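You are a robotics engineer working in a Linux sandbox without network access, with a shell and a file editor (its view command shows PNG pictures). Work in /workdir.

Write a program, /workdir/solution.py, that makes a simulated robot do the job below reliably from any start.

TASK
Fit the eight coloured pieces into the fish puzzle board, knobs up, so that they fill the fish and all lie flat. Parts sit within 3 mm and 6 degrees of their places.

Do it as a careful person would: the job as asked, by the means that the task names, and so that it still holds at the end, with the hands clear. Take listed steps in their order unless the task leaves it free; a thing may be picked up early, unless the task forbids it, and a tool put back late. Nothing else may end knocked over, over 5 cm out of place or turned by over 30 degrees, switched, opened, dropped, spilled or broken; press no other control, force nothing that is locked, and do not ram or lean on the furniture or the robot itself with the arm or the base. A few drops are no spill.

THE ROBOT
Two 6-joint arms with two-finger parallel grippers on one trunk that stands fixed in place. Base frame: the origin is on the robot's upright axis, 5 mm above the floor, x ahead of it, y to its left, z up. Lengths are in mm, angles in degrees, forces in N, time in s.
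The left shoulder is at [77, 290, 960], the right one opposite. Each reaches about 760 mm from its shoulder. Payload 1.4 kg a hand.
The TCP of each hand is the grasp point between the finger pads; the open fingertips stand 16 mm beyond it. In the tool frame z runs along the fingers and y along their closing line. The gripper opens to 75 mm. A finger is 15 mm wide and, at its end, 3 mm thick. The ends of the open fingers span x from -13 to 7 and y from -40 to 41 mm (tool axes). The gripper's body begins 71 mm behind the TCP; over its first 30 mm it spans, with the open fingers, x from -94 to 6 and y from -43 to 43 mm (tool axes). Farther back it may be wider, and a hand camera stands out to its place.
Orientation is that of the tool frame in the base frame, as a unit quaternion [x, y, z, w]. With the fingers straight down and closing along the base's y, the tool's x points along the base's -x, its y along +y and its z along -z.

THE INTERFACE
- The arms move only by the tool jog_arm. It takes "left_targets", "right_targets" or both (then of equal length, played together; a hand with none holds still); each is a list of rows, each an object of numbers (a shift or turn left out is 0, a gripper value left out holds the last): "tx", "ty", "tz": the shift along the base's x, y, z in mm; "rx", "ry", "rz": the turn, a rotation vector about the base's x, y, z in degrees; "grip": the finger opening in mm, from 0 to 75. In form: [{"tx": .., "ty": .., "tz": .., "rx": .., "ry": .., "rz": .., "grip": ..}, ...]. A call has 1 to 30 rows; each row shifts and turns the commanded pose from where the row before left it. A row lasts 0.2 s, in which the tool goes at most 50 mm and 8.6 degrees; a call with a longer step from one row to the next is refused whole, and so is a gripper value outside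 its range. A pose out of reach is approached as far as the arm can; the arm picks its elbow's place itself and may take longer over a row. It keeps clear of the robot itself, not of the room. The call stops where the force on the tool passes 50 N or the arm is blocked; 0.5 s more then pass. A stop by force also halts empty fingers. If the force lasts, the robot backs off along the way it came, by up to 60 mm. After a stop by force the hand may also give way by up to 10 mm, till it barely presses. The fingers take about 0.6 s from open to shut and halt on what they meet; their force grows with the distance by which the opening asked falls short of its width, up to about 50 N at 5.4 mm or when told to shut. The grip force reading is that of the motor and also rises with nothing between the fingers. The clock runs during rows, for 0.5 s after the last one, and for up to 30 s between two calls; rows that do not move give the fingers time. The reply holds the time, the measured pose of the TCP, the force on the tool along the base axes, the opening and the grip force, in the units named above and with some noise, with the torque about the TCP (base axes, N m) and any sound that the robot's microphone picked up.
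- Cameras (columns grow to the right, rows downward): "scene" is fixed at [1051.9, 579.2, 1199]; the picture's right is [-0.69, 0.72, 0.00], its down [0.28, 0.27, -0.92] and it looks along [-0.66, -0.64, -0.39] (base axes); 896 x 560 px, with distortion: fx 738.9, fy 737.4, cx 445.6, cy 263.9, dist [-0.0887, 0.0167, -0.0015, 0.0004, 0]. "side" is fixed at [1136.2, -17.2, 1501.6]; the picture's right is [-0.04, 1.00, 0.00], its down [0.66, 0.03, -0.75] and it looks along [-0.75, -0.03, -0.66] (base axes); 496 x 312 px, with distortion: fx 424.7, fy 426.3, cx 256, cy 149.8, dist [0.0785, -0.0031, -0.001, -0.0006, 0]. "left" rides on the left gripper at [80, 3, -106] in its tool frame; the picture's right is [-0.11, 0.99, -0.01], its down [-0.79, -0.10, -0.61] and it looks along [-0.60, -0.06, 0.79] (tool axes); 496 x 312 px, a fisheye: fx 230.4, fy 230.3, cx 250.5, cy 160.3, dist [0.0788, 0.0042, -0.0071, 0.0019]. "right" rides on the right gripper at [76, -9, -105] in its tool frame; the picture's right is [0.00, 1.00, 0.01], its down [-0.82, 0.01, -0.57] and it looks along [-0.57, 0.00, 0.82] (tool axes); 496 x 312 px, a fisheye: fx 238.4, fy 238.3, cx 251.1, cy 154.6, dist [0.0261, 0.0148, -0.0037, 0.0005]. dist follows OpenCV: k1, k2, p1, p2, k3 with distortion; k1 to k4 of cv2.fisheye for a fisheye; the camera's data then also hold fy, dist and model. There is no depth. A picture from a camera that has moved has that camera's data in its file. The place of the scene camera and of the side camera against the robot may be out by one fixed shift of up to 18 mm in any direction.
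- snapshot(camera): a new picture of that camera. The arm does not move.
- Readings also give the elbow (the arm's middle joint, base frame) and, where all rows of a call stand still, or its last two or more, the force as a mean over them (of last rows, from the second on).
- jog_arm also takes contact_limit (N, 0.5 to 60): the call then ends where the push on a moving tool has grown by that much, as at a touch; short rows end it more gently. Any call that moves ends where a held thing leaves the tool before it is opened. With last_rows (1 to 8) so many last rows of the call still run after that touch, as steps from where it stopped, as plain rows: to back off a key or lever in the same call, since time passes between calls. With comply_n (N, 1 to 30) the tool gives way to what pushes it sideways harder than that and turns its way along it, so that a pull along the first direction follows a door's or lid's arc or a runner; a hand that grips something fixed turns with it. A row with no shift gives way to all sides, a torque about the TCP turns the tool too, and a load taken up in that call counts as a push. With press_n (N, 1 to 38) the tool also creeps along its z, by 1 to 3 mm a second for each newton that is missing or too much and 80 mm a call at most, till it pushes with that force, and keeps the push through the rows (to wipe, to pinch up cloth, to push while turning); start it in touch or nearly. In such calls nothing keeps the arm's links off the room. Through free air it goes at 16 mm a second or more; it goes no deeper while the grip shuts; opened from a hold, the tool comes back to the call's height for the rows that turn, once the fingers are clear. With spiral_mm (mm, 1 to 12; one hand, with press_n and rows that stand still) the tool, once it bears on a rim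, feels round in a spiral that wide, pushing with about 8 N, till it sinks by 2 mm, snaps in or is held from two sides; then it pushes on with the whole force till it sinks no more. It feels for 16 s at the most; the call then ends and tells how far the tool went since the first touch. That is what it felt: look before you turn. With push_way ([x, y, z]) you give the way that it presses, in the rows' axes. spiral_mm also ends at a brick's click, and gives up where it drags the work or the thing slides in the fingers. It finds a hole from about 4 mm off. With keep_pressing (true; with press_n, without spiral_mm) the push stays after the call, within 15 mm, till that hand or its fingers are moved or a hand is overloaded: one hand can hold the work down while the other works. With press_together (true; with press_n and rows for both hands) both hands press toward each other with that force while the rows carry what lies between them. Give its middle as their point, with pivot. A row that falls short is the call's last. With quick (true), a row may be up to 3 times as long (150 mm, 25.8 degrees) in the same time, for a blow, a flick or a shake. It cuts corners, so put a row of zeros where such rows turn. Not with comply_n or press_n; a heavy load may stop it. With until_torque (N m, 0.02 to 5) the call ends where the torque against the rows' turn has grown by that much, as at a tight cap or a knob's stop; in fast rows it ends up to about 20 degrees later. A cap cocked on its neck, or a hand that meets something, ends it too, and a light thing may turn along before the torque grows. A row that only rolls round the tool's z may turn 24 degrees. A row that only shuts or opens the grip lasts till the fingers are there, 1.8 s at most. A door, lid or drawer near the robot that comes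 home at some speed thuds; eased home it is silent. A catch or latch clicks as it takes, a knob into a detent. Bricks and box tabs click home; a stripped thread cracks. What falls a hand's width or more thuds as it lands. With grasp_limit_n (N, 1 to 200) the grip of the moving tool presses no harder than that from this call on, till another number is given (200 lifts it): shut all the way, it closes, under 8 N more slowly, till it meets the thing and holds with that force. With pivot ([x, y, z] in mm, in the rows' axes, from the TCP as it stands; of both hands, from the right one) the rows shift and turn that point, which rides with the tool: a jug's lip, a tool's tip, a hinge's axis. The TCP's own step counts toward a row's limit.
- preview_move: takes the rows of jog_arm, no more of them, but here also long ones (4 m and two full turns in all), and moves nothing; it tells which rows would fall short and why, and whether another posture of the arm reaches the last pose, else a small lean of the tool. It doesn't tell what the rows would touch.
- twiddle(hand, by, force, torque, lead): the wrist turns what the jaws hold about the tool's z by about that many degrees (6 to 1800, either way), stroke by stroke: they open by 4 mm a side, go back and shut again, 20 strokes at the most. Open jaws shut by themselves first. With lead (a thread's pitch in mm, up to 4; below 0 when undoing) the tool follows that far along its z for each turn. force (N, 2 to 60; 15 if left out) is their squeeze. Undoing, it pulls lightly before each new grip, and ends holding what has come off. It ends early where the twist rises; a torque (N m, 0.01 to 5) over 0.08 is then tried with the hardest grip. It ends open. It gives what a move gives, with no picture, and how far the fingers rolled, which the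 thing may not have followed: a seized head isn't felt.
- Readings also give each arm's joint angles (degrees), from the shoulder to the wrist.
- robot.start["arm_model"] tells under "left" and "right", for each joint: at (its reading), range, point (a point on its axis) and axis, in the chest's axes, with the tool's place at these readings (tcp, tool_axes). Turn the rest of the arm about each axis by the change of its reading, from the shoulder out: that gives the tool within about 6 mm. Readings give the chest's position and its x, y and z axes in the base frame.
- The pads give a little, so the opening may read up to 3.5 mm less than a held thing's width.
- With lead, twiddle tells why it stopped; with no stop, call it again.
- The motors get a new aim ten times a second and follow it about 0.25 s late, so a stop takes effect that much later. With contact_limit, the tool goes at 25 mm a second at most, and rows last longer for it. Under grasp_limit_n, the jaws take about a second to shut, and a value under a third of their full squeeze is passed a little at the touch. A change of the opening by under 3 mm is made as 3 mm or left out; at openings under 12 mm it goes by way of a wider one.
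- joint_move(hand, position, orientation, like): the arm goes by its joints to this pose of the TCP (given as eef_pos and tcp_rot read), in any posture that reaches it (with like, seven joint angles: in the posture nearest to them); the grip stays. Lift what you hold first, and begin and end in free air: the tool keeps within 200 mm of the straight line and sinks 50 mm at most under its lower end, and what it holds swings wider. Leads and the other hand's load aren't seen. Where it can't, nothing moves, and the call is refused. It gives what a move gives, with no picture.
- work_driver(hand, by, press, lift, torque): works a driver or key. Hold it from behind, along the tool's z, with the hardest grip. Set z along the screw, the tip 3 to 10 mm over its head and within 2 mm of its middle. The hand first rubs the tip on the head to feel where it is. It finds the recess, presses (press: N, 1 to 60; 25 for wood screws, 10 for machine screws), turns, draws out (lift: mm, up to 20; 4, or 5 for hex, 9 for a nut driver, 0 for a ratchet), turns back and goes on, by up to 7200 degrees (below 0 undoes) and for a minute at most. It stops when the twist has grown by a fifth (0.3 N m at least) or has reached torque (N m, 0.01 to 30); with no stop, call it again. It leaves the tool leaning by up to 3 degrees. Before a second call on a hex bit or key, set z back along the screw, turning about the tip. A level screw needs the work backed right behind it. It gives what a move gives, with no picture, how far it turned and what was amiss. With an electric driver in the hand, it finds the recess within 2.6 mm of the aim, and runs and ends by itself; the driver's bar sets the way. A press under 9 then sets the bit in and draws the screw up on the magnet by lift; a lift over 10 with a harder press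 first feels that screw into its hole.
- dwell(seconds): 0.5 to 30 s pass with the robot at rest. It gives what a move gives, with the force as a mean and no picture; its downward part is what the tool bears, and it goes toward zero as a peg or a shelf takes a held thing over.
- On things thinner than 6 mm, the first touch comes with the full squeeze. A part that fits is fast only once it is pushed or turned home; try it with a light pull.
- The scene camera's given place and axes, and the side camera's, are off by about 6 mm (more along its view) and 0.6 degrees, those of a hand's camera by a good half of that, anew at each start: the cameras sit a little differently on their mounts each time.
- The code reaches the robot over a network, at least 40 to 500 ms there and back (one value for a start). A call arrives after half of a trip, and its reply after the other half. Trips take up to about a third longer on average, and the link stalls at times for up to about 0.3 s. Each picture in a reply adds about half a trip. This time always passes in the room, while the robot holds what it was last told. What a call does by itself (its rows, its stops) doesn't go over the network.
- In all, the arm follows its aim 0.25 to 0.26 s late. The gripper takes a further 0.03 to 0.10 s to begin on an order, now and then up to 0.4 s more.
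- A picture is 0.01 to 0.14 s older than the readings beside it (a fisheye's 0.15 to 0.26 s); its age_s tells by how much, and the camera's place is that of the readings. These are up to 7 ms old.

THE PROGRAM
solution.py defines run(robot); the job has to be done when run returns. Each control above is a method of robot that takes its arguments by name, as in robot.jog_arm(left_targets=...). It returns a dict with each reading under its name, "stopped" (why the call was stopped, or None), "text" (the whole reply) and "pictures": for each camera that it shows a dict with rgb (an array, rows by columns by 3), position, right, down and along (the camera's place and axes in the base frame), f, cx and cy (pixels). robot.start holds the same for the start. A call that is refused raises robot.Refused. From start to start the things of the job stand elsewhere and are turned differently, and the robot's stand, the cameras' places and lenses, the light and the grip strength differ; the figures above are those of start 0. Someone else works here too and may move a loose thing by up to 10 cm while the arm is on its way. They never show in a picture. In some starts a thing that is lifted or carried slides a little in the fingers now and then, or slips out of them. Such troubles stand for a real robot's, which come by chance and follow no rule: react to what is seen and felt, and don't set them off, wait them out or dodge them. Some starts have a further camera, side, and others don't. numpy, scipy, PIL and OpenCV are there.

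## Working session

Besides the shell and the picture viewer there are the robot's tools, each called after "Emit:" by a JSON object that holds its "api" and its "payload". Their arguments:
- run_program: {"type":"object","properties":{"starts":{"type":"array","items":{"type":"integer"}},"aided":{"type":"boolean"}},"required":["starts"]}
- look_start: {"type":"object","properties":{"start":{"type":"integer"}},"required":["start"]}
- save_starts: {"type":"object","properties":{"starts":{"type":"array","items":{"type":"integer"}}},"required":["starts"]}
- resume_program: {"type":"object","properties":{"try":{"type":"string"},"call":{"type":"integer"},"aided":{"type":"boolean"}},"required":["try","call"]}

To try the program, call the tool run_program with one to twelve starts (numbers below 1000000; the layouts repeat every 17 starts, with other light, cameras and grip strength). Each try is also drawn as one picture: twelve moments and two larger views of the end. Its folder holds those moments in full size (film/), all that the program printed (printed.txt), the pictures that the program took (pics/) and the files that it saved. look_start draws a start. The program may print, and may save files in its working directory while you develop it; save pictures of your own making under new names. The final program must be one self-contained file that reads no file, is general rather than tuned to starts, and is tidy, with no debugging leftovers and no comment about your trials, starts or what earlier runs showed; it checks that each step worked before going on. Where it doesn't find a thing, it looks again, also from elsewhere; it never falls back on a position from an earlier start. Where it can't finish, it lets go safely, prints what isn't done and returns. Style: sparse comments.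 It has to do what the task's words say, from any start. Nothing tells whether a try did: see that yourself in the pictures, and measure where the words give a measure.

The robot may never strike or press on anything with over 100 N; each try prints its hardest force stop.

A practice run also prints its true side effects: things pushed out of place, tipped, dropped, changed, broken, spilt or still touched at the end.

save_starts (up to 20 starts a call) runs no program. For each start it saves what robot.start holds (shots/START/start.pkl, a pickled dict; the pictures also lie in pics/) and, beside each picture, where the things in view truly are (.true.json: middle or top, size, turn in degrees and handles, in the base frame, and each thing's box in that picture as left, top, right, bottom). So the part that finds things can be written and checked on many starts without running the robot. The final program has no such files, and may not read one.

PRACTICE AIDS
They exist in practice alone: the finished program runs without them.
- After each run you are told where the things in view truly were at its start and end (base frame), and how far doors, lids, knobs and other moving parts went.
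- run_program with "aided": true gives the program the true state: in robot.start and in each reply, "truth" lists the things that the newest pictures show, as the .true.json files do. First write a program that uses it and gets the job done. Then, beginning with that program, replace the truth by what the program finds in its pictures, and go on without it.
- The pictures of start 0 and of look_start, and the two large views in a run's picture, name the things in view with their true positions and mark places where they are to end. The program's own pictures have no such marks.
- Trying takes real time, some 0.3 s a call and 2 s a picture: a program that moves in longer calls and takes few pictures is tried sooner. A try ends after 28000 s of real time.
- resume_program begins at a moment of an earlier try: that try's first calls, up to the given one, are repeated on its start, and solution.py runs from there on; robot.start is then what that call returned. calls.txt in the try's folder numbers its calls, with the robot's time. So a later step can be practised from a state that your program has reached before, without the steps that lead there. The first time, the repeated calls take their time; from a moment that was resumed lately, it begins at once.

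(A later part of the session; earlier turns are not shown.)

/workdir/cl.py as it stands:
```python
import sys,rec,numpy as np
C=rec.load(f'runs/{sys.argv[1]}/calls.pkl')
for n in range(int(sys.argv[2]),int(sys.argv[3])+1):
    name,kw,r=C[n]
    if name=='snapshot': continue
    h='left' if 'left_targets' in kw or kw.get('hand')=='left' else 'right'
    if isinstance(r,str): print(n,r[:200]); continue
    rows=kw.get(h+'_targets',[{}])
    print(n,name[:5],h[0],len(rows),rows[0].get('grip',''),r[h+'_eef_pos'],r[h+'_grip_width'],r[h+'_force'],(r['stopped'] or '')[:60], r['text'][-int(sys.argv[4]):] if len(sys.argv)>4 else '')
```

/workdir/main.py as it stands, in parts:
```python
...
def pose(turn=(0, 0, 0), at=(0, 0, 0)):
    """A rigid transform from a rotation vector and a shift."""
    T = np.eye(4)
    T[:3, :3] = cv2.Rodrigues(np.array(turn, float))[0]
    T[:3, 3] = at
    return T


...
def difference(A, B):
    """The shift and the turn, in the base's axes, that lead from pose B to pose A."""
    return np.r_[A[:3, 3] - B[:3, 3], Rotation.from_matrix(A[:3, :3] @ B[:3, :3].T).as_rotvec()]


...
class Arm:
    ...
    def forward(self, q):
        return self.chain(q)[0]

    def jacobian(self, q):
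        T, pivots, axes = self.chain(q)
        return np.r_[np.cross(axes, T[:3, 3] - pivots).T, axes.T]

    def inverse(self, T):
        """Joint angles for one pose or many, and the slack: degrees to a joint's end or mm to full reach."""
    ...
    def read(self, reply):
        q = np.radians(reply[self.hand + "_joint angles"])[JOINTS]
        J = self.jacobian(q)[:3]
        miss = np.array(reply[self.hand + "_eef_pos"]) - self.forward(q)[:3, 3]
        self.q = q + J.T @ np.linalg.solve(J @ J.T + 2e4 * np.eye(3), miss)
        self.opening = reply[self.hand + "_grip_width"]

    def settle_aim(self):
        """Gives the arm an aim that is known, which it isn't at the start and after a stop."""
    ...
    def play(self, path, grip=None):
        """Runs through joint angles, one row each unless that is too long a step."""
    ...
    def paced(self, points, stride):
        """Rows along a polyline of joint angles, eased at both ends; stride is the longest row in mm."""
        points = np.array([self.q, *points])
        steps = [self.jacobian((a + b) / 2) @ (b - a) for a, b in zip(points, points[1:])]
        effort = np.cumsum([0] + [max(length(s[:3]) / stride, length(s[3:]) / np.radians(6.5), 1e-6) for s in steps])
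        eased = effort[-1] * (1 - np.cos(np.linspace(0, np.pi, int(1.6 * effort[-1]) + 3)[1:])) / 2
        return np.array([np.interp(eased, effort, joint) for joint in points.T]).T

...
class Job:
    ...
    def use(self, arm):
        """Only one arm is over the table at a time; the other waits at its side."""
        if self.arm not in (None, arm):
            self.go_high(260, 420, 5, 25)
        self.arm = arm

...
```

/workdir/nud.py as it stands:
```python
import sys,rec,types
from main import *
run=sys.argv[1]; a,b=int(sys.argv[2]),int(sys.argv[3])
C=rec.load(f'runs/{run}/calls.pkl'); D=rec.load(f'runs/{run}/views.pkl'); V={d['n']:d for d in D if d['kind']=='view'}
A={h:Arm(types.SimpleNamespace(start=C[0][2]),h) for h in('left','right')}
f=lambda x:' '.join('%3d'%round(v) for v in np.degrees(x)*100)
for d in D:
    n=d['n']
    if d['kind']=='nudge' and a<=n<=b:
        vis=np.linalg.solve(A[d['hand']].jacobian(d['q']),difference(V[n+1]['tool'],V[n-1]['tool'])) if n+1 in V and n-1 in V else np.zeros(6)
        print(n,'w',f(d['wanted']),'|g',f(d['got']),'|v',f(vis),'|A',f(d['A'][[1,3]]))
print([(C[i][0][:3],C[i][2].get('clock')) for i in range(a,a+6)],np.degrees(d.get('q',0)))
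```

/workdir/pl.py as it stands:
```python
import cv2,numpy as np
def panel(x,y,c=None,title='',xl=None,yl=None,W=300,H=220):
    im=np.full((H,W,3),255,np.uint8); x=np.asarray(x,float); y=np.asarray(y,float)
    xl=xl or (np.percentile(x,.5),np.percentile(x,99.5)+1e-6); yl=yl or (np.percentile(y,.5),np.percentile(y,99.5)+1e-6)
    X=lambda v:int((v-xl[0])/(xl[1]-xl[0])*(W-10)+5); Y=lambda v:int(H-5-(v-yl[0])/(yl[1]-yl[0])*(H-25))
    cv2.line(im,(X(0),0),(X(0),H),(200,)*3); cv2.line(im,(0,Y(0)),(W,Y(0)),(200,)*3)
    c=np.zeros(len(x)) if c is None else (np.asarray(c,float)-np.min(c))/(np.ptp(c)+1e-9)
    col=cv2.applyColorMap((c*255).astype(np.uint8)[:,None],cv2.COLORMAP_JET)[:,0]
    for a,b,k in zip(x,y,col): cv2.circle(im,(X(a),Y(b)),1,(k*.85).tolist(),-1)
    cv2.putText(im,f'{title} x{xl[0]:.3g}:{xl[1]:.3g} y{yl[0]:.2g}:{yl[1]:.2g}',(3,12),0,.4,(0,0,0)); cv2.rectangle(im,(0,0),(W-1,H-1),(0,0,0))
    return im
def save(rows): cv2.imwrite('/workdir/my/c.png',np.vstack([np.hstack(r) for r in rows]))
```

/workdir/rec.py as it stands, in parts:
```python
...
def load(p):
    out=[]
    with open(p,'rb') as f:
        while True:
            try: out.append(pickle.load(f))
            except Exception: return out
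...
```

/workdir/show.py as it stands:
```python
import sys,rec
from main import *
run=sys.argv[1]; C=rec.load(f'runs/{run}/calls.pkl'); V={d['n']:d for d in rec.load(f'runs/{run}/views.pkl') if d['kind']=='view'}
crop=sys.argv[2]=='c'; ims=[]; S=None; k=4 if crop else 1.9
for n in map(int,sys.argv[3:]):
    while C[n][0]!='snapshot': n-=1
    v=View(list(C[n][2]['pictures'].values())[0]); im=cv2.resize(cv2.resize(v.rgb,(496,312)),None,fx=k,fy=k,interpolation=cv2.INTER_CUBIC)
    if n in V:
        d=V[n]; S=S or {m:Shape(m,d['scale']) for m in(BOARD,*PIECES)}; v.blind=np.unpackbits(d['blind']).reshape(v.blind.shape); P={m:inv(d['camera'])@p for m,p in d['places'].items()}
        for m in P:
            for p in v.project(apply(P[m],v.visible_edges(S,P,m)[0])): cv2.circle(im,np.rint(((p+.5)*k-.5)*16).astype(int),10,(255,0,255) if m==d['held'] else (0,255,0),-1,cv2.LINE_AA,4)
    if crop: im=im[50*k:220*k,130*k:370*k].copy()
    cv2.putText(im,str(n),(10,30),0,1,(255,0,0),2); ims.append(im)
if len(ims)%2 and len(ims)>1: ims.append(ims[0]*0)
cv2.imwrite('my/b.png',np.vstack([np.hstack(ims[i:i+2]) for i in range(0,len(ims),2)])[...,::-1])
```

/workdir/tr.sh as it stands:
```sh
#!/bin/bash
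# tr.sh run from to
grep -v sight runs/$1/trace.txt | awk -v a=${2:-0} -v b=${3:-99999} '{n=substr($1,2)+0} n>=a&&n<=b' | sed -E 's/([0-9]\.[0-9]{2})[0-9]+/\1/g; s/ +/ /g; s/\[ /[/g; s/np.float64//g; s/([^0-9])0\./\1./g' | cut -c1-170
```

View /workdir/my/c.png

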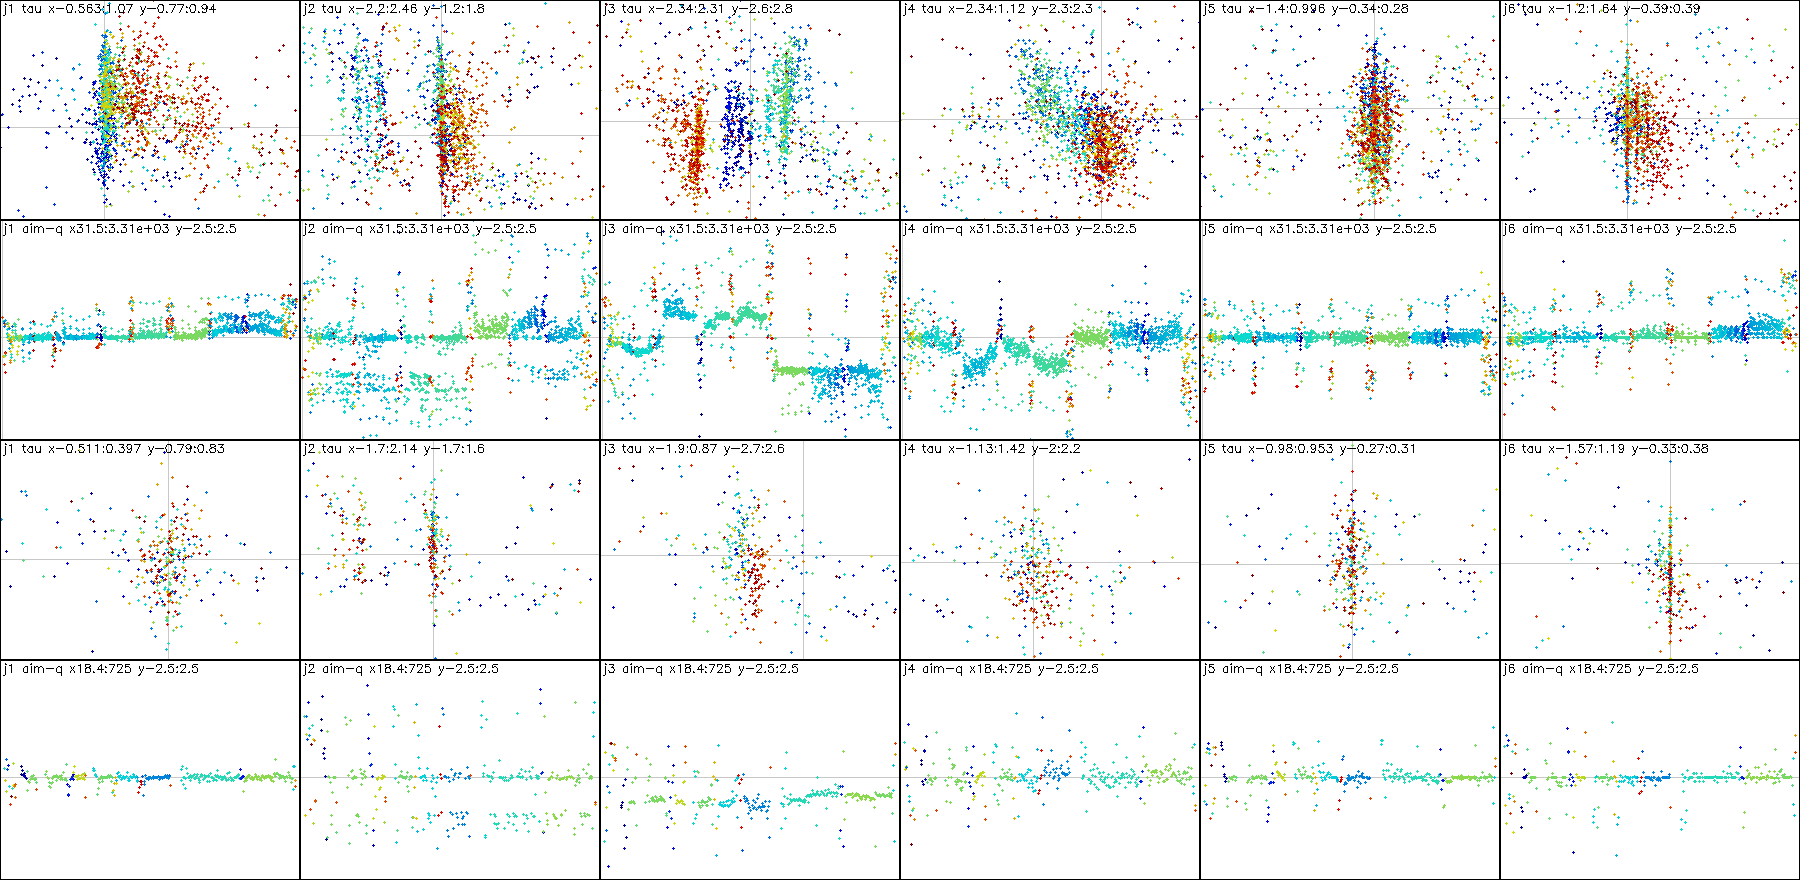

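```bash
cd /workdir; cat > t14.py <<'E'
import sys,rec,glob,numpy as np
from pl import *
P=[]
for pre in sys.argv[1:]:
  for d in sorted(glob.glob(f'runs/{pre}*'),key=lambda s:int(s.split('start')[1])):
    D=[x for x in rec.load(d+'/views.pkl') if x['kind']=='nudge']
    if D: P.append(panel([x['n'] for x in D],[np.degrees(x['trim']) for x in D],[x['hand']=='right' for x in D],d[5:],yl=(-1,1)))
while len(P)%4: P.append(P[0]*0)
save([P[i:i+4] for i in range(0,len(P),4)])
E
python t14.py 019 020; ./tr.sh 020_start6 250 400 | grep -v " ins " | cut -c1-120 | head -60
```

```text
[251] pick [-.77 .94 .54 -.49 .29 .17] .91 .04
[253] held blue .93 0 [-.92 .2 -.17 .08 -.08 .29] 12.2
[255] STOP idth: 74.6
[256] TROUBLE the left arm stopped: stopped in row 6 (left hand): the held thing left the tool; the commanded pose is no
[264] seat teal .90 [-.85 .01 .35 -.17 1.04 -.28] 1.02
[264] seat white .96 [.58 -.13 -.19 -1.08 -1.28 .78] .88
[264] seat orange .88 [-.03 .36 .59 -2.11 1.92 -.35] 3.20
[264] seat blue colour [139.56 108.9 79.12] [152.58 119.34 86.74]
[268] seat yellow .93 [-.46 -.81 1. -1.57 -2.19 .87] 2.58
[272] seat orange .86 [.14 .46 .57 -.67 -.18 -.54] 1.05
[275] found blue .91 (array([397.5 , 188.99, 747.82]), (.0))
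[275] PLAN blue 3.75 right lean 36.00 [408. -352.]
[280] pick [-4.84 .68 -3.62 -.24 .57 -.7 ] .9 -1.27
[282] pick [-.63 -.83 -.04 -.8 -.89 -1.41] .84 -1.68
[284] held blue .77 3 [-1.66 .58 .82 -.38 -.18 .44] 11.8
[288] held blue .87 0 [.03 -.11 -.07 -.34 -.05 .05] 12.0
[293] PLAN blue .07 right lean 7.01e-15 None
[297] pick [-4.46 1.52 .33 .58 .99 -.93] .88 .70
[299] pick [-2.28 .82 -.74 .2 .31 -.36] .91 .49
[301] pick [-1.82 .78 -1.41 .09 .14 -.14] .89 .43
[303] held blue .85 0 [.63 -.07 -.12 -.08 .05 -.65] 12.0
[305] STOP th: .0
[306] TROUBLE the right arm stopped: stopped in row 23 (right hand): the held thing left the tool; the commanded pose is
[312] seat yellow .93 [1.08 -.46 1.93 1.1 1.68 .9 ] 3.06
[312] seat teal .86 [-.7 -.1 .56 .07 .57 -.21] .90
[312] seat white .96 [.68 -.16 .17 -.93 -1.1 .89] 1.09
[312] seat orange .89 [-.07 .27 .42 -2.19 2.31 -.27] 3.29
[312] seat blue colour [145.74 113.76 82.14] [154.64 120.36 88.06]
[316] seat yellow .92 [-.35 -.69 1.26 -1.77 -2.02 1.03] 2.91
[318] seat yellow .88 [-.11 -1.47 1.93 -.31 1.66 1.46] 2.67
[321] seat orange .85 [-.17 .23 .96 -.98 -.29 -.69] 1.68
[324] found blue .80 (array([442.47, -282.66, 747.82]), (.0))
[324] PLAN blue .67 right lean 7.99 None
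[329] pick [-.17 -.08 -2.1 .18 .05 .21] .83 .66
[331] pick [-.14 .02 -.24 -.01 -.07 -.02] .85 .86
[333] held blue .84 0 [-.08 -.15 .12 .03 .07 -.08] 11.8
[337] held blue .84 0 [-.01 .05 .09 -.21 .23 .06] 11.8
[337] posture [34.03 53.44 67.61 58.08 81.69 -66.37]
[339] held blue .87 0 [.05 .02 .01 .04 -.02 .05] 11.8
[393] in [.49 .35 -2.69 .52 -.47 .01]
[397] seat blue .92 [-.01 -.27 1.19 -.2 1.47 -.34] 2.08
[397] PLAN red .05 right lean 7.01e-15 NoneTraceback (most recent call last):
  File "/workdir/t14.py", line 7, in <module>
    if D: P.append(panel([x['n'] for x in D],[np.degrees(x['trim']) for x in D],[x['hand']=='right' for x in D],d[5:],yl=(-1,1)))
                   ~~~~~^^^^^^^^^^^^^^^^^^^^^^^^^^^^^^^^^^^^^^^^^^^^^^^^^^^^^^^^^^^^^^^^^^^^^^^^^^^^^^^^^^^^^^^^^^^^^^^^^^^^^^^^
  File "/workdir/pl.py", line 7, in panel
    c=np.zeros(len(x)) if c is None else (np.asarray(c,float)-np.min(c))/(np.ptp(c)+1e-9)
                                                                          ~~~~~~^^^
    return _methods._ptp(a, axis=axis, out=out, **kwargs)
           ~~~~~~~~~~~~~^^^^^^^^^^^^^^^^^^^^^^^^^^^^^^^^^
    return um.subtract(
           ~~~~~~~~~~~^
        umr_maximum(a, axis, None, out, keepdims),
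        ^^^^^^^^^^^^^^^^^^^^^^^^^^^^^^^^^^^^^^^^^^
        umr_minimum(a, axis, None, None, keepdims),
        ^^^^^^^^^^^^^^^^^^^^^^^^^^^^^^^^^^^^^^^^^^^
        out
        ^^^
    )
    ^
TypeError: numpy boolean subtract, the `-` operator, is not supported, use the bitwise_xor, the `^` operator, or the logical_xor function instead.
```

View /workdir/my/c.png

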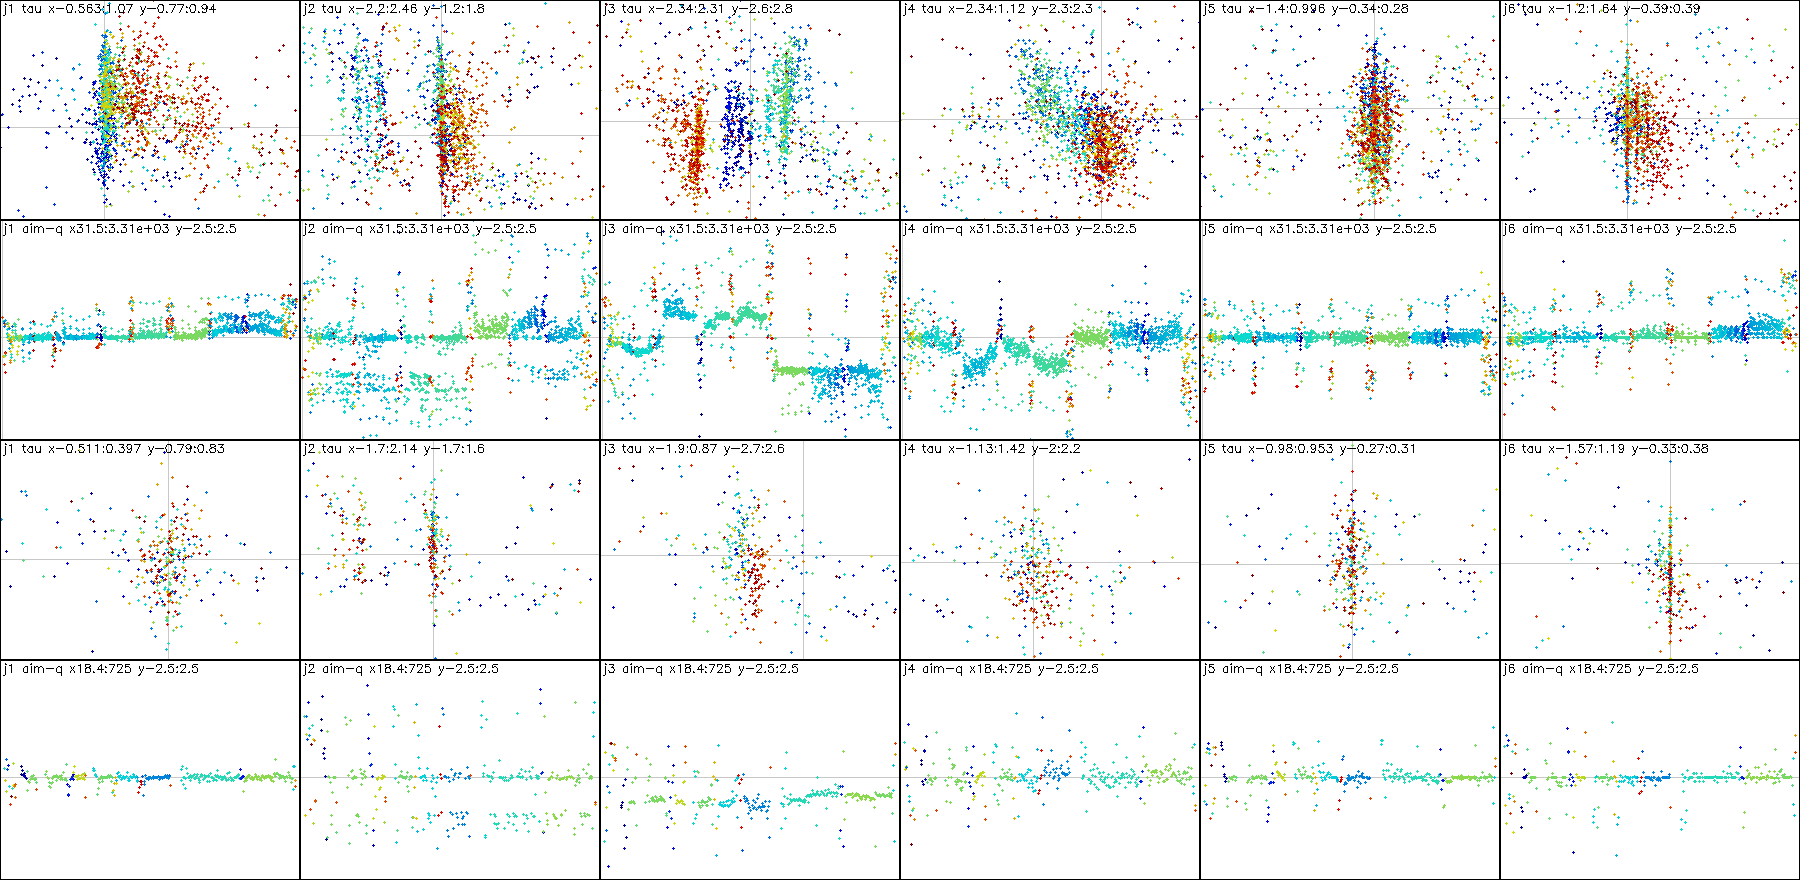

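```bash
cd /workdir && cat > t14.py <<'E'
import sys,rec,glob,numpy as np
for pre in sys.argv[1:]:
  for d in sorted(glob.glob(f'runs/{pre}*'),key=lambda s:int(s.split('start')[1])):
    D=[x for x in rec.load(d+'/views.pkl') if x['kind']=='nudge' and x['hand']=='right']
    if D: print(d[5:],' '.join('%d'%(100*np.degrees(np.mean([x['trim'] for x in D[i:i+12]]))) for i in range(0,min(len(D),400),12)))
E
python t14.py 019 020; python cl.py 020_start28 655 693 | cut -c1-100; python - <<'E'
import rec
C=rec.load('/workdir/runs/020_start6/calls.pkl')
for n in 255,305,510: print(n,[l for l in C[n][2]['text'].split('\n') if not l.startswith(('left_','right_','chest','clock'))])
E
python cl.py 020_start6 252 257;  python cl.py 020_start6 302 308;  python cl.py 020_start6 506 530 | cut -c1-120
```

```text
019_start15 -23 -32 -34 -40 -42 -34 -40 -65 -60 -54 -54 -55
019_start16 -16 -15 16 40 50 54 57
020_start2 -23 -25 -28 -27 -30 -30 -26 -27
020_start5 -8 -7 1 1 -15 -17
020_start6 -25 -6 3 2 3 24 53 53 37 39 40
020_start7 -27 -35 -36 -37 -33 -33 -35 -32 -26 -23 -24 -27 -52 -56 -50
020_start8 -21 -6 3 9 21 30 30 30 31 30 30 28 32 48
020_start9 -16 -8 5 19 5 11 11 10 -4 -21 -21
020_start10 -53 -55 -60 -66 -64 -69 -62 -66 -74 -69 -58 -56 -42 -39 -40 -44 -50 -50 -44 -44
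020_start28 -21 -15 -15 -15 -21 -26 -29 -35 -39 -39 -37 -35 -35 -34 -27 -16 -8 53 57 57 56 57 57 57 56 56 56 54 54 55 56 47 18 29
655 jog_a r 1 15.310534129306536 [554.8, -107.1, 804.2] 15.0 [-6.3, -1.8, -0.2]  
656 jog_a r 1 26.0 [554.5, -106.7, 804.2] 25.9 [1.1, -0.2, 0.1]  
657 jog_a r 9  [554.0, -108.2, 843.3] 25.9 [-0.1, 0.2, -1.9]  
659 jog_a r 26 75.0 [250.2, -423.4, 973.8] 74.9 [4.4, -1.4, 2.0]  
660 jog_a l 24 32.0 [597.1, 46.1, 843.2] 31.5 [-8.3, 5.1, -0.2]  
662 jog_a l 9  [599.5, 48.1, 800.5] 31.5 [0.0, 0.2, 2.0]  
664 jog_a l 3  [601.0, 48.8, 799.9] 31.5 [0.0, -0.4, 0.1]  
666 jog_a l 3  [599.7, 49.2, 795.3] 31.5 [-2.3, 0.6, 0.5]  
668 jog_a l 1 0.0 [599.6, 48.7, 795.4] 10.8 [-0.4, 1.0, 1.6]  
670 jog_a l 9  [597.0, 50.9, 828.7] 10.8 [-0.1, -0.6, -3.2]  
671 jog_a l 25  [362.7, 42.3, 828.8] 10.8 [5.6, -2.1, -1.9]  
673 jog_a l 11  [361.4, 41.5, 788.1] 10.8 [1.3, 1.4, 5.5]  
674 jog_a l 1 15.310534129306536 [362.8, 41.1, 788.7] 15.7 [1.7, -0.1, -0.6]  
675 jog_a l 1 26.0 [362.8, 41.2, 788.7] 25.5 [0.0, 0.8, 0.6]  
676 jog_a l 9  [360.9, 42.9, 831.0] 25.5 [0.1, -0.5, -2.8]  
678 jog_a l 30 75.0 [326.2, 372.7, 974.2] 74.9 [4.2, 1.1, 1.2]  
679 jog_a l 11  [274.0, 418.7, 973.4] 74.9 [2.7, 1.0, 0.9]  
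680 jog_a r 30 32.0 [414.8, -110.2, 868.4] 32.5 [-5.7, -3.4, -0.8]  
681 jog_a r 15  [364.7, 41.3, 834.0] 32.5 [-5.5, -7.6, -0.3]  
683 jog_a r 9  [365.4, 49.0, 794.8] 32.5 [0.9, 0.5, 2.8]  
685 jog_a r 3  [363.2, 49.5, 788.4] 32.5 [-2.0, -2.1, -0.9]  
687 jog_a r 1 0.0 [363.9, 49.0, 788.7] 10.8 [-1.5, -2.1, -0.5]  
689 jog_a r 9  [364.1, 44.9, 828.5] 10.8 [-0.5, 0.7, -3.1]  
690 jog_a r 30  [428.5, -12.1, 842.8] 10.8 [1.9, 2.5, 0.9]  
691 jog_a r 26  [469.9, -62.1, 841.4] 10.8 [7.0, 4.0, -0.4]  
693 jog_a r 7  [473.6, -58.9, 819.5] 10.8 [-0.2, 0.1, 2.4]  
255 ["left joints allow a turn about the tool's z of: [20.0, -220.0]", 'stopped in row 6 (left hand): the held thing left the tool; the commanded pose is now the measured one']
305 ["right joints allow a turn about the tool's z of: [80.0, -160.0]", 'stopped in row 23 (right hand): the held thing left the tool; the commanded pose is now the measured one']
510 ["left hand out of reach, approached as far as the arm can: row 1 (row 1: the arm can't take that pose from this posture; short by 9.0 mm and 0.0 degrees)", "left joints allow a turn about the tool's z of: [0.0, -80.0]"]
252 jog_a l 1 0.0 [392.5, 205.0, 779.8] 12.2 [-1.3, 1.5, 1.7]  
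254 jog_a l 9  [391.3, 205.0, 821.7] 12.2 [1.0, 0.1, -3.1]  
255 jog_a l 25  [401.2, 192.8, 839.4] 0.0 [0.0, 0.2, -0.2] stopped in row 6 (left hand): the held thing left the tool;  
256 joint l 1  [401.3, 193.1, 839.5] 0.0 [-0.4, -0.3, 0.0]  
257 jog_a l 1 16.46089909099631 [401.4, 193.2, 839.5] 16.0 [0.1, 0.0, 0.1]  
302 jog_a r 1 0.0 [401.6, -350.0, 781.1] 12.0 [-4.3, 1.5, 0.1]  
304 jog_a r 9  [403.2, -350.0, 822.0] 12.0 [0.7, -0.5, -3.3]  
305 jog_a r 30  [441.7, -273.6, 829.7] 0.0 [0.5, 0.1, 0.2] stopped in row 23 (right hand): the held thing left the tool 
306 joint r 1  [441.7, -273.7, 829.8] 0.0 [-0.6, -1.2, -0.2]  
307 jog_a r 1 16.46089909099631 [441.7, -273.8, 829.8] 16.0 [0.7, 0.7, -0.6]  
308 jog_a r 1 26.0 [441.7, -273.8, 829.8] 25.9 [-0.3, -0.3, 0.5]  
506 jog_a l 3  [498.6, -8.5, 863.4] 12.2 [-7.2, 5.5, -0.3]  
508 jog_a l 3  [501.3, -9.7, 874.5] 12.2 [-1.0, 0.1, 1.7]  
510 jog_a l 3  [499.5, -8.7, 872.9] 12.2 [-3.9, 1.6, 0.3]  
511 joint l 1  [498.4, -8.5, 875.2] 12.2 [-2.3, 1.8, 1.3]  
512 jog_a l 7  [483.5, 1.1, 895.3] 12.2 [8.2, -6.5, 1.3]  
513 jog_a l 11  [442.1, 23.6, 878.2] 12.2 [8.2, -5.8, 1.0]  
515 jog_a l 20  [298.0, 226.6, 971.2] 12.0 [4.6, -1.5, 1.9]  
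517 jog_a l 18  [312.4, 49.6, 941.8] 12.0 [0.5, 1.1, 3.4]  
519 jog_a l 14  [473.4, 219.5, 956.9] 12.0 [-7.2, -0.4, -1.7]  
521 jog_a l 25  [293.2, -46.8, 924.9] 12.0 [2.8, -0.9, 1.1]  
523 jog_a l 30  [363.2, 63.6, 887.0] 12.0 [0.6, -0.5, 1.6]  
525 jog_a l 1 16.46089909099631 [364.0, 63.0, 887.5] 16.0 [1.2, -1.8, 0.6]  
526 jog_a l 1 26.0 [363.8, 62.8, 887.5] 25.9 [-1.1, 0.6, 0.5]  
527 jog_a l 9  [361.9, 64.1, 927.7] 25.9 [0.6, -0.4, -3.0]  
528 jog_a l 30 75.0 [260.1, 409.4, 963.9] 75.0 [4.2, 0.2, 1.2]  
529 jog_a l 3  [253.8, 413.0, 965.1] 75.0 [4.3, 2.0, 1.7]  
530 jog_a r 30 75.0 [359.2, -137.8, 962.0] 75.0 [-4.3, -4.8, -2.4]  
```

```bash
cd /workdir && ./tr.sh 020_start6 441 511 | cut -c1-100 | awk 'NR<14||NR%3==0'; python nud.py 020_start6 452 470 | cut -c1-200 | head -8;  python show.py 020_start6 c 447 453
```

```text
[441] seat red .91 [-.35 .68 -.33 .09 .71 -.66] .07
[441] PLAN green 4.56 left lean 25.99 None
[446] pick [-.38 .77 .92 -.43 -.32 -.53] .92 -1.92
[448] held green .89 0 [-1.04 .46 .29 -.13 -.27 -.21] 12.2
[451] held green .9 0 [-.33 .23 -.06 -.02 -.08 -.02] 12.2
[451] posture [38.13 57.54 61.48 41.49 106.52 36.52]
[453] held green .91 0 [-.14 .21 -.17 -.07 .13 .18] 12.2
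[453] ins [-3.18 -.34 -18.21 -.62 -.41 -1.26] gap -1.31 clear 6.7 sh .95 .93 0 0
[455] held green .77 0 [-.11 .11 -.06 .1 .14 .2 ] 12.2
[455] ins [1.24 -.51 -10.79 -1.73 -2.06 -.6 ] gap -.76 clear -1.6 sh .94 .79 0 0
[457] ins [-3.61 2.55 -20.86 -1.35 -1.59 .19] gap -3.37 clear 8.8 sh .95 .90 0 0
[459] ins [-3.61 2.46 -22.4 -1.34 -1.63 .17] gap -3.32 clear 10.3 sh .96 .89 0 0
[461] ins [-3.54 2.39 -23.89 -1.4 -1.71 .19] gap -3.24 clear 11.8 sh .97 .92 0 0
[465] ins [-3.36 2.22 -25.67 -1.53 -1.81 .19] gap -3.00 clear 13.4 sh .98 .86 0 0
[471] ins [-.34 -.19 -27.92 -2.18 -2.53 .2 ] gap -.02 clear 15.2 sh .97 .93 0 0
[477] ins [-2.78 1.52 -37.27 -2.06 -2.34 .15] gap -2.21 clear 24.6 sh .99 .95 0 0
[483] ins [-3.46 .46 -41.92 -2.27 -2.62 .15] gap -1.57 clear 29.1 sh 1.00 .93 0 0
[489] ins [-1.72 -.91 -49.55 -2.64 -2.96 .09] gap -1.09 clear 36.5 sh 1.00 .94 0 0
[495] ins [-.57 -1.81 -53.01 -3.23 -3.69 .11] gap -1.52 clear 39.5 sh 1.00 .93 0 0
[501] ins [1.1 -3.2 -56.08 -3.59 -4.12 .15] gap -2.75 clear 42.3 sh 1.00 .94 0 0
[507] ins [-.17 -2.24 -66.88 -3.67 -4.28 .14] gap -1.77 clear 53.0 sh 1.00 .95 0 0
[511] TROUBLE the left arm stopped: out of reach
454 w   0  34   0  16 -89 -107 |g -25 180 -240 210 -98 -110 |v -53 362 -550 285 -164 -349 |A 187  70
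456 w   0   0   0 -35   0 -64 |g  -6   8 -240 161  -1 -50 |v -12  23 -267 165 -31 -74 |A 210  80
458 w   0 -69 150 -110   0   0 |g  -3  -4 -13  19   1   0 |v  -3  -7 -24  35  -6  -4 |A 210  80
460 w   0 -67 150 -112   0   0 |g   7   8 -45  51  -2   0 |v   0   5 -47  51  -2  -2 |A 222 102
462 w   0 -65 150 -113   0   0 |g  -2   9 -78  64   1  -1 |v   0   5 -69  52   0  -1 |A 235 124
464 w   0 -62 150 -112   0   0 |g  -2  -3  16  17   1   0 |v   0   4   8  17  -2  -2 |A 247 136
466 w   0 -64 150 -115   0   0 |g   1   5 -26  53   0   0 |v   1  13 -44  76   3   3 |A 260 136
468 w   0 -63 150 -119   0   0 |g  -2   5 -57  74   1   0 |v   0   4 -55  74  -1   0 |A 272 136
```

```bash
cd /workdir && cat > t15.py <<'E'
import sys; sys.path.append('/workdir')
import rec,main
from main import *
main.trace=lambda *a: print(*a); main.keep=lambda **k:None
def run(robot):
    job=Job(robot); L,R=job.arms
    for a in R,L: a.settle_aim(); job.use(a)
    C=rec.load('/workdir/runs/020_start6/calls.pkl')
    band=np.radians([.3,1.6,.8,.6,.6,.7])*[1,1,-1,-1,1,1]
    def dither(tag):
        c=L.aim.copy()
        L.play([c+band*k*(-1)**(i//2) for i,k in enumerate(np.linspace(2.2,.4,28))]+[c])
        print(tag,np.degrees(c).round(),'q-aim',np.degrees(L.q-c).round(1),(L.forward(L.q)-L.forward(c))[:3,3].round(1))
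    kw=C[256][1]; T=pose(Rotation.from_quat(kw['orientation']).as_rotvec(),kw['position'])
    def ik(T):
        q=L.inverse(T)[0]
        for _ in range(3): q=q+np.linalg.solve(L.jacobian(q),difference(T,L.forward(q)))
        return q
    L.read(robot.joint_move(**kw)); L.aim=ik(T); dither('jm')
    for n in range(257,451):
        name,kw,r=C[n]
        if name=='jog_arm' and 'left_targets' in kw:
            Q=[]
            for w in kw['left_targets']:
                w.pop('grip',None); T=T.copy(); T[:3,:3]=pose(np.radians([w['rx'],w['ry'],w['rz']]))[:3,:3]@T[:3,:3]; T[:3,3]+=[w['tx'],w['ty'],w['tz']]; Q.append(ik(T))
            r=robot.jog_arm(**kw); L.read(r); L.aim=Q[-1]
            if 'reach' in r['text'] or r['stopped']: print(r['text'][-200:])
            if len(Q)>3 and T[2,3]>815: dither(f'{n} rows {len(Q)} j4max {np.degrees(Q)[:,3].max():.0f} j3min {np.degrees(Q)[:,2].min():.0f} j6 {abs(np.degrees(Q)[:,5]).max():.0f}')
    for i in range(4):
        L.q=L.aim+np.radians([0,-1,0,0,0,0])*(-1)**i; L.settle_aim(); print('  after',np.degrees(L.q-L.aim).round(1)); dither('resync')
E
cp t15.py solution.py
```

```text
(no output)
```

Emit:
{"api": "run_program", "payload": {"starts": [6], "aided": true}}

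```text
start 6: the program ran to its end; ended at 196 s after 44 calls; force stops 0; side effects: none; picture: runs/021_start6/film.png
truly, at the start (base frame, mm): fish puzzle board middle [428.0, -14.0, 763.0], turned -81.0 degrees; yellow puzzle piece middle [472.0, -328.0, 767.0], turned -34.0 degrees; teal puzzle piece middle [353.0, -345.0, 767.0], turned -45.0 degrees; white puzzle piece middle [374.0, 383.0, 767.0], turned -143.0 degrees; orange puzzle piece middle [240.0, 142.0, 767.0], turned -9.0 degrees; blue puzzle piece middle [392.0, 217.0, 767.0], turned -169.0 degrees; red puzzle piece middle [359.0, -229.0, 767.0], turned 87.0 degrees; green puzzle piece middle [270.0, 310.0, 767.0], turned -166.0 degrees; purple puzzle piece middle [462.0, -221.0, 767.0], turned -165.0 degrees; flat table carton back long flap middle [493.0, 357.0, 823.0], turned to -0.0 degrees (shut 0.0, open 110.0); flat table carton second short flap middle [525.0, 422.0, 818.0], turned to -0.0 degrees (shut 0.0, open 110.0); flat table carton first short flap middle [511.0, 285.0, 818.0], turned to -0.0 degrees (shut 0.0, open 110.0); flat table carton front long flap middle [543.0, 351.0, 823.0], turned to -0.0 degrees (shut 0.0, open 110.0); flat table carton middle [518.0, 354.0, 784.0], turned 84.0 degrees; tall table carton first short flap middle [563.0, 576.0, 900.0], turned to -0.0 degrees (shut 0.0, open 110.0); tall table carton back long flap middle [537.0, 627.0, 904.0], turned to -0.0 degrees (shut 0.0, open 110.0)
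truly, at the end (base frame, mm): fish puzzle board middle [428.0, -14.0, 763.0], turned -81.0 degrees; yellow puzzle piece middle [472.0, -328.0, 767.0], turned -34.0 degrees; teal puzzle piece middle [353.0, -345.0, 767.0], turned -45.0 degrees; white puzzle piece middle [374.0, 383.0, 767.0], turned -143.0 degrees; orange puzzle piece middle [240.0, 142.0, 767.0], turned -9.0 degrees; blue puzzle piece middle [392.0, 217.0, 767.0], turned -169.0 degrees; red puzzle piece middle [359.0, -229.0, 767.0], turned 87.0 degrees; green puzzle piece middle [270.0, 310.0, 767.0], turned -166.0 degrees; purple puzzle piece middle [462.0, -221.0, 767.0], turned -165.0 degrees; carving wrapped in paper middle [677.0, -60.0, 769.0], turned -180.0 degrees; pale pink wrapping sheet middle [697.0, -175.0, 757.0], its own corners [[825.0, -231.0, 753.0], [797.0, -77.0, 765.0], [570.0, -120.0, 759.0], [597.0, -272.0, 758.0]], 100% lying open; flat table carton first short flap middle [511.0, 285.0, 818.0], turned to -0.0 degrees (shut 0.0, open 110.0); pale pink wrapping sheet middle [724.0, -215.0, 764.0], its own corners [[805.0, -330.0, 763.0], [800.0, -100.0, 779.0], [642.0, -103.0, 779.0], [648.0, -331.0, 752.0]], 100% lying open; white wrapping sheet middle [723.0, 191.0, 753.0], its own corners [[818.0, -41.0, 753.0], [895.0, 373.0, 753.0], [629.0, 422.0, 754.0], [552.0, 9.0, 752.0]], 100% lying open; white wrapping sheet middle [733.0, 183.0, 753.0], its own corners [[838.0, -44.0, 752.0], [896.0, 372.0, 753.0], [629.0, 409.0, 753.0], [570.0, -7.0, 752.0]], 100% lying open; white wrapping sheet middle [741.0, 190.0, 752.0], its own corners [[856.0, -32.0, 752.0], [896.0, 386.0, 752.0], [627.0, 411.0, 752.0], [587.0, -7.0, 752.0]], 100% lying open
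truly, parts that move: flat table carton back long flap turns from 0 (shut) to 110 (open) degrees: -0 at the start, -0 to -0 on the way, -0 at the end; flat table carton second short flap turns from 0 (shut) to 110 (open) degrees: -0 at the start, -0 to -0 on the way, -0 at the end; flat table carton first short flap turns from 0 (shut) to 110 (open) degrees: -0 at the start, -0 to -0 on the way, -0 at the end; flat table carton front long flap turns from 0 (shut) to 110 (open) degrees: -0 at the start, -0 to -0 on the way, -0 at the end; tall table carton first short flap turns from 0 (shut) to 110 (open) degrees: -0 at the start, -0 to -0 on the way, -0 at the end; tall table carton back long flap turns from 0 (shut) to 110 (open) degrees: -0 at the start, -0 to -0 on the way, -0 at the end
jm [ 15.  27. 103.  52.  70. -88.] q-aim [-0.1  0.1  0.2  0.2 -0.   0. ] [-1.9  0.9 -1.3]
259 rows 9 j4max 62 j3min 96 j6 88 [ 15.  22.  96.  62.  70. -88.] q-aim [ 0.  -0.1  0.4 -0.1  0.2 -0. ] [-1.2  0.7 -1.2]
260 rows 30 j4max 79 j3min 83 j6 88 [-25.  -3. 111.  68.  89. -11.] q-aim [ 0.1 -0.3  0.2 -0.2  0.1  0.1] [-0.2 -0.4  0.3]
261 rows 7 j4max 70 j3min 111 j6 9 [-30.  -5. 112.  70.  90.  -4.] q-aim [ 0.   0.3  0.2 -0.   0.   0. ] [-0.6 -0.4 -1.8]
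267 rows 27 j4max 68 j3min 72 j6 45 [ 37.  44.  72.  67.  91. -45.] q-aim [-0.1  0.4  0.6  0.  -0.  -0.1] [-2.5  2.9 -4.5]
269 rows 30 j4max 85 j3min 58 j6 44 [-29.  -4. 111.  68.  90.  -5.] q-aim [ 0.1  0.3  0.2  0.  -0.1 -0.1] [-0.6 -1.  -1.8]
274 rows 20 j4max 82 j3min 86 j6 85 [-5. 21. 97. 67. 70. 85.] q-aim [-0.   0.3  0.1 -0.1 -0.  -0. ] [-0.5  0.2 -2. ]
276 rows 19 j4max 82 j3min 86 j6 84 [-30.  -5. 112.  68.  89.  -5.] q-aim [ 0.   0.2  0.1 -0.  -0.3  0.1] [ 0.1 -1.1 -1.3]
315 rows 28 j4max 68 j3min 72 j6 45 [ 37.  44.  72.  67.  91. -45.] q-aim [-0.2  1.1 -1.1  0.6 -0.1 -0.2] [ 1.8  0.6 -2.9]
317 rows 24 j4max 70 j3min 65 j6 43 [28. 43. 71. 66. 90. 38.] q-aim [-0.2  0.5 -0.3 -0.1 -0.2 -0.1] [ 1.6  0.4 -1.9]
319 rows 22 j4max 85 j3min 57 j6 37 [-30.  -5. 112.  68.  89.  -5.] q-aim [ 0.1  0.4 -0.1 -0.3 -0.3  0. ] [ 1.8 -0.2 -1.2]
443 rows 29 j4max 68 j3min 111 j6 96 [ -8.  -1. 145.  42.  64. -96.] q-aim [ 0.1  0.8 -0.3  0.3  0.1 -0.1] [-1.  -0.2 -1.2]
449 rows 9 j4max 43 j3min 143 j6 95 [ -9.  -3. 143.  43.  65. -95.] q-aim [ 0.   1.2 -0.2 -0.2  0.   0. ] [-0.3 -0.1 -3. ]
450 rows 28 j4max 50 j3min 56 j6 93 [ 38.  56.  56.  50. 107.  37.] q-aim [-0.3  0.8 -0.5  0.3 -0.3 -0.2] [ 0.5  1.7 -4.5]
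  after [-0.1  1.7 -0.4  0.2 -0.3 -0.2]
resync [ 38.  55.  56.  50. 107.  37.] q-aim [-0.  -0.2  0.9 -0.5 -0.2 -0.2] [-1.6  1.2 -2.5]
  after [-0.  -1.1  0.9 -0.4 -0.2 -0.2]
resync [ 38.  56.  56.  50. 107.  37.] q-aim [-0.1  0.   0.8 -0.2 -0.   0. ] [-1.7  2.3 -4. ]
  after [-0.   1.   0.8 -0.3 -0.   0. ]
resync [ 38.  55.  56.  50. 107.  37.] q-aim [ 0.   0.5 -0.9  0.6 -0.1 -0.3] [ 0.5 -0.7 -0.3]
  after [ 0.1 -0.5 -0.4  0.3 -0.  -0.2]
resync [ 38.  56.  56.  50. 107.  37.] q-aim [-0.   0.1  0.4 -0.2 -0.1  0.1] [-1.   0.5 -2.7]
```

```bash
cd /workdir && sed -n 5,7p runs/021_start6/calls.txt | cut -c1-300; cat > t16.py <<'E'
import sys; sys.path.append('/workdir')
import rec,main,pickle
from main import *
main.trace=lambda *a: print(*a); main.keep=lambda **k:None
def run(robot):
    job=Job(robot); L,R=job.arms
    for a in L,R: a.settle_aim(); job.use(a)
    band=np.radians([.3,1.6,.8,.6,.6,.7])*[1,1,-1,-1,1,1]
    c=np.radians([10,45,60,55,95,20.]); rng=np.random.default_rng(1)
    def dither(tag):
        out=[]
        for s in 1,-1,1,-1:
            R.play([c+s*band*k*(-1)**(i//2) for i,k in enumerate(np.linspace(2,.4,20))]+[c]); out.append(np.degrees(R.q-c))
        print(tag,np.mean(out,0).round(2),'j3',np.array(out)[:,2].round(1))
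    R.play(R.paced([c],40))
    print(robot.preview_move(right_targets=[dict(tx=300),dict(tx=.3),dict(tx=.3)])['text'])
    print(robot.preview_move(right_targets=[dict(tx=3)])['text'])
    for i in range(3): dither('base')
    for i in range(3):
        R.play([c+np.radians(rng.normal(0,.6,6)) for _ in range(119)]+[c]); dither('120 small rows')
    for i in range(3):
        R.play(list(c+np.outer(np.arange(59),np.radians([0,0,.01*(i+1),0,.02*(i+1),0])))+[c]); dither('tiny rows')
    for i in range(4):
        for _ in range(2):
            R.play(R.paced([np.radians([-30,-5,112,68,89,-85])],40)); R.play(R.paced([c],40))
        dither('long')
    for i in range(5):
        R.q=c; R.settle_aim(); dither('resync')
E
cp t16.py solution.py
```

```text
5 11.8 s jog_arm
6 12.7 s jog_arm
7 13.5 s jog_arm
```

Emit:
{"api": "run_program", "payload": {"starts": [9], "aided": true}}

```text
start 9: the program ran to its end; ended at 563 s after 117 calls; force stops 0; side effects: none; picture: runs/022_start9/film.png
truly, at the start (base frame, mm): fish puzzle board middle [549.0, -202.0, 762.0], turned -89.0 degrees; yellow puzzle piece middle [468.0, 340.0, 766.0], turned 180.0 degrees; teal puzzle piece middle [408.0, -41.0, 766.0], turned -34.0 degrees; white puzzle piece middle [413.0, 43.0, 766.0], turned -1.0 degrees; orange puzzle piece middle [537.0, 18.0, 766.0], turned 71.0 degrees; blue puzzle piece middle [441.0, -444.0, 766.0], turned 147.0 degrees; red puzzle piece middle [392.0, -278.0, 766.0], turned 5.0 degrees; green puzzle piece middle [494.0, 139.0, 766.0], turned -147.0 degrees; purple puzzle piece middle [619.0, -412.0, 766.0], turned 94.0 degrees; tall table carton back long flap middle [733.0, 407.0, 900.0], turned to -0.0 degrees (shut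 0.0, open 110.0); tall table carton first short flap middle [741.0, 353.0, 895.0], turned to -0.0 degrees (shut 0.0, open 110.0); flat table carton back long flap middle [671.0, 186.0, 820.0], turned to -0.0 degrees (shut 0.0, open 110.0)
truly, at the end (base frame, mm): fish puzzle board middle [549.0, -202.0, 762.0], turned -89.0 degrees; yellow puzzle piece middle [468.0, 340.0, 766.0], turned 180.0 degrees; teal puzzle piece middle [408.0, -41.0, 766.0], turned -34.0 degrees; white puzzle piece middle [413.0, 43.0, 766.0], turned -1.0 degrees; orange puzzle piece middle [537.0, 18.0, 766.0], turned 71.0 degrees; blue puzzle piece middle [441.0, -444.0, 766.0], turned 147.0 degrees; red puzzle piece middle [392.0, -278.0, 766.0], turned 5.0 degrees; green puzzle piece middle [494.0, 139.0, 766.0], turned -147.0 degrees; purple puzzle piece middle [619.0, -412.0, 766.0], turned 94.0 degrees; carving wrapped in paper middle [799.0, -251.0, 768.0], turned 173.0 degrees; pale pink wrapping sheet middle [804.0, -368.0, 757.0], its own corners [[923.0, -439.0, 753.0], [916.0, -283.0, 764.0], [686.0, -296.0, 760.0], [692.0, -451.0, 758.0]], 100% lying open; pale pink wrapping sheet middle [824.0, -397.0, 766.0], its own corners [[886.0, -523.0, 767.0], [917.0, -295.0, 777.0], [760.0, -273.0, 781.0], [731.0, -499.0, 753.0]], 100% lying open; flat table carton first short flap middle [679.0, 115.0, 816.0], turned to -0.0 degrees (shut 0.0, open 110.0); white wrapping sheet middle [877.0, -8.0, 753.0], its own corners [[941.0, -249.0, 753.0], [1070.0, 151.0, 753.0], [813.0, 233.0, 754.0], [684.0, -167.0, 752.0]], 100% lying open; pale pink wrapping sheet middle [887.0, -402.0, 754.0], its own corners [[956.0, -522.0, 752.0], [970.0, -293.0, 769.0], [817.0, -282.0, 752.0], [802.0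, -512.0, 752.0]], 100% lying open; white wrapping sheet middle [886.0, -17.0, 753.0], its own corners [[960.0, -256.0, 752.0], [1071.0, 150.0, 753.0], [811.0, 221.0, 753.0], [700.0, -184.0, 752.0]], 100% lying open
truly, parts that move: tall table carton back long flap turns from 0 (shut) to 110 (open) degrees: -0 at the start, -0 to -0 on the way, -0 at the end; tall table carton first short flap turns from 0 (shut) to 110 (open) degrees: -0 at the start, -0 to -0 on the way, -0 at the end; flat table carton back long flap turns from 0 (shut) to 110 (open) degrees: -0 at the start, -0 to -0 on the way, -0 at the end; flat table carton first short flap turns from 0 (shut) to 110 (open) degrees: -0 at the start, -0 to -0 on the way, -0 at the end
right hand would fall short: row 1, 2, 3 (row 1: the arm can't take that pose from this posture; short by 256.0 mm and 0.0 degrees; no clear posture reaches the last pose from here)
every row is in reach
base [ 0.    0.27 -0.45  0.35  0.01 -0.08] j3 [ 0.4 -0.8 -0.1 -1.3]
base [-0.05  0.84 -1.38  0.97 -0.02 -0.05] j3 [-0.8 -1.3 -1.5 -1.9]
base [-0.02  0.99 -2.28  1.75  0.03  0.05] j3 [-1.8 -2.7 -2.8 -1.8]
120 small rows [-0.11  1.31 -3.57  2.42  0.06 -0.1 ] j3 [-3.2 -2.9 -3.6 -4.6]
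120 small rows [-0.06  1.48 -4.01  2.66  0.   -0.15] j3 [-3.  -4.7 -4.1 -4.2]
120 small rows [-0.07  1.95 -5.57  3.4   0.05 -0.15] j3 [-5.4 -5.4 -5.3 -6.2]
tiny rows [-0.4   3.26 -6.77  4.3  -0.   -0.17] j3 [-6.  -6.5 -6.9 -7.7]
tiny rows [-0.2   2.85 -6.8   4.23  0.06 -0.3 ] j3 [-6.4 -6.8 -7.3 -6.7]
tiny rows [-0.21  3.19 -8.38  5.05  0.05 -0.25] j3 [-8.  -8.5 -8.3 -8.8]
long [-0.29  3.5  -9.49  5.8   0.   -0.2 ] j3 [ -8.4  -9.4 -10.  -10.2]
long [ -0.25   4.25 -10.38   6.52   0.05  -0.22] j3 [ -9.9 -10.3 -10.6 -10.7]
long [ -0.28   4.64 -11.91   7.48   0.14  -0.33] j3 [-11.3 -12.1 -11.8 -12.5]
long [ -0.31   4.71 -12.9    7.92   0.08  -0.33] j3 [-12.3 -12.9 -12.8 -13.6]
resync [-0.04  0.39 -0.35  0.35  0.02  0.05] j3 [-0.  -0.2 -0.3 -0.9]
resync [ 0.04  0.52 -0.47  0.38  0.   -0.  ] j3 [-0.5 -0.5 -0.4 -0.5]
resync [ 0.03  0.43 -0.06  0.13  0.06  0.05] j3 [ 0.8 -0.1 -0.3 -0.6]
resync [ 0.02  0.46 -0.28  0.24  0.    0.03] j3 [ 0.1 -0.4 -0.2 -0.6]
resync [-0.    0.4  -0.53  0.36  0.   -0.  ] j3 [ 0.2 -0.5 -0.8 -1.1]
```

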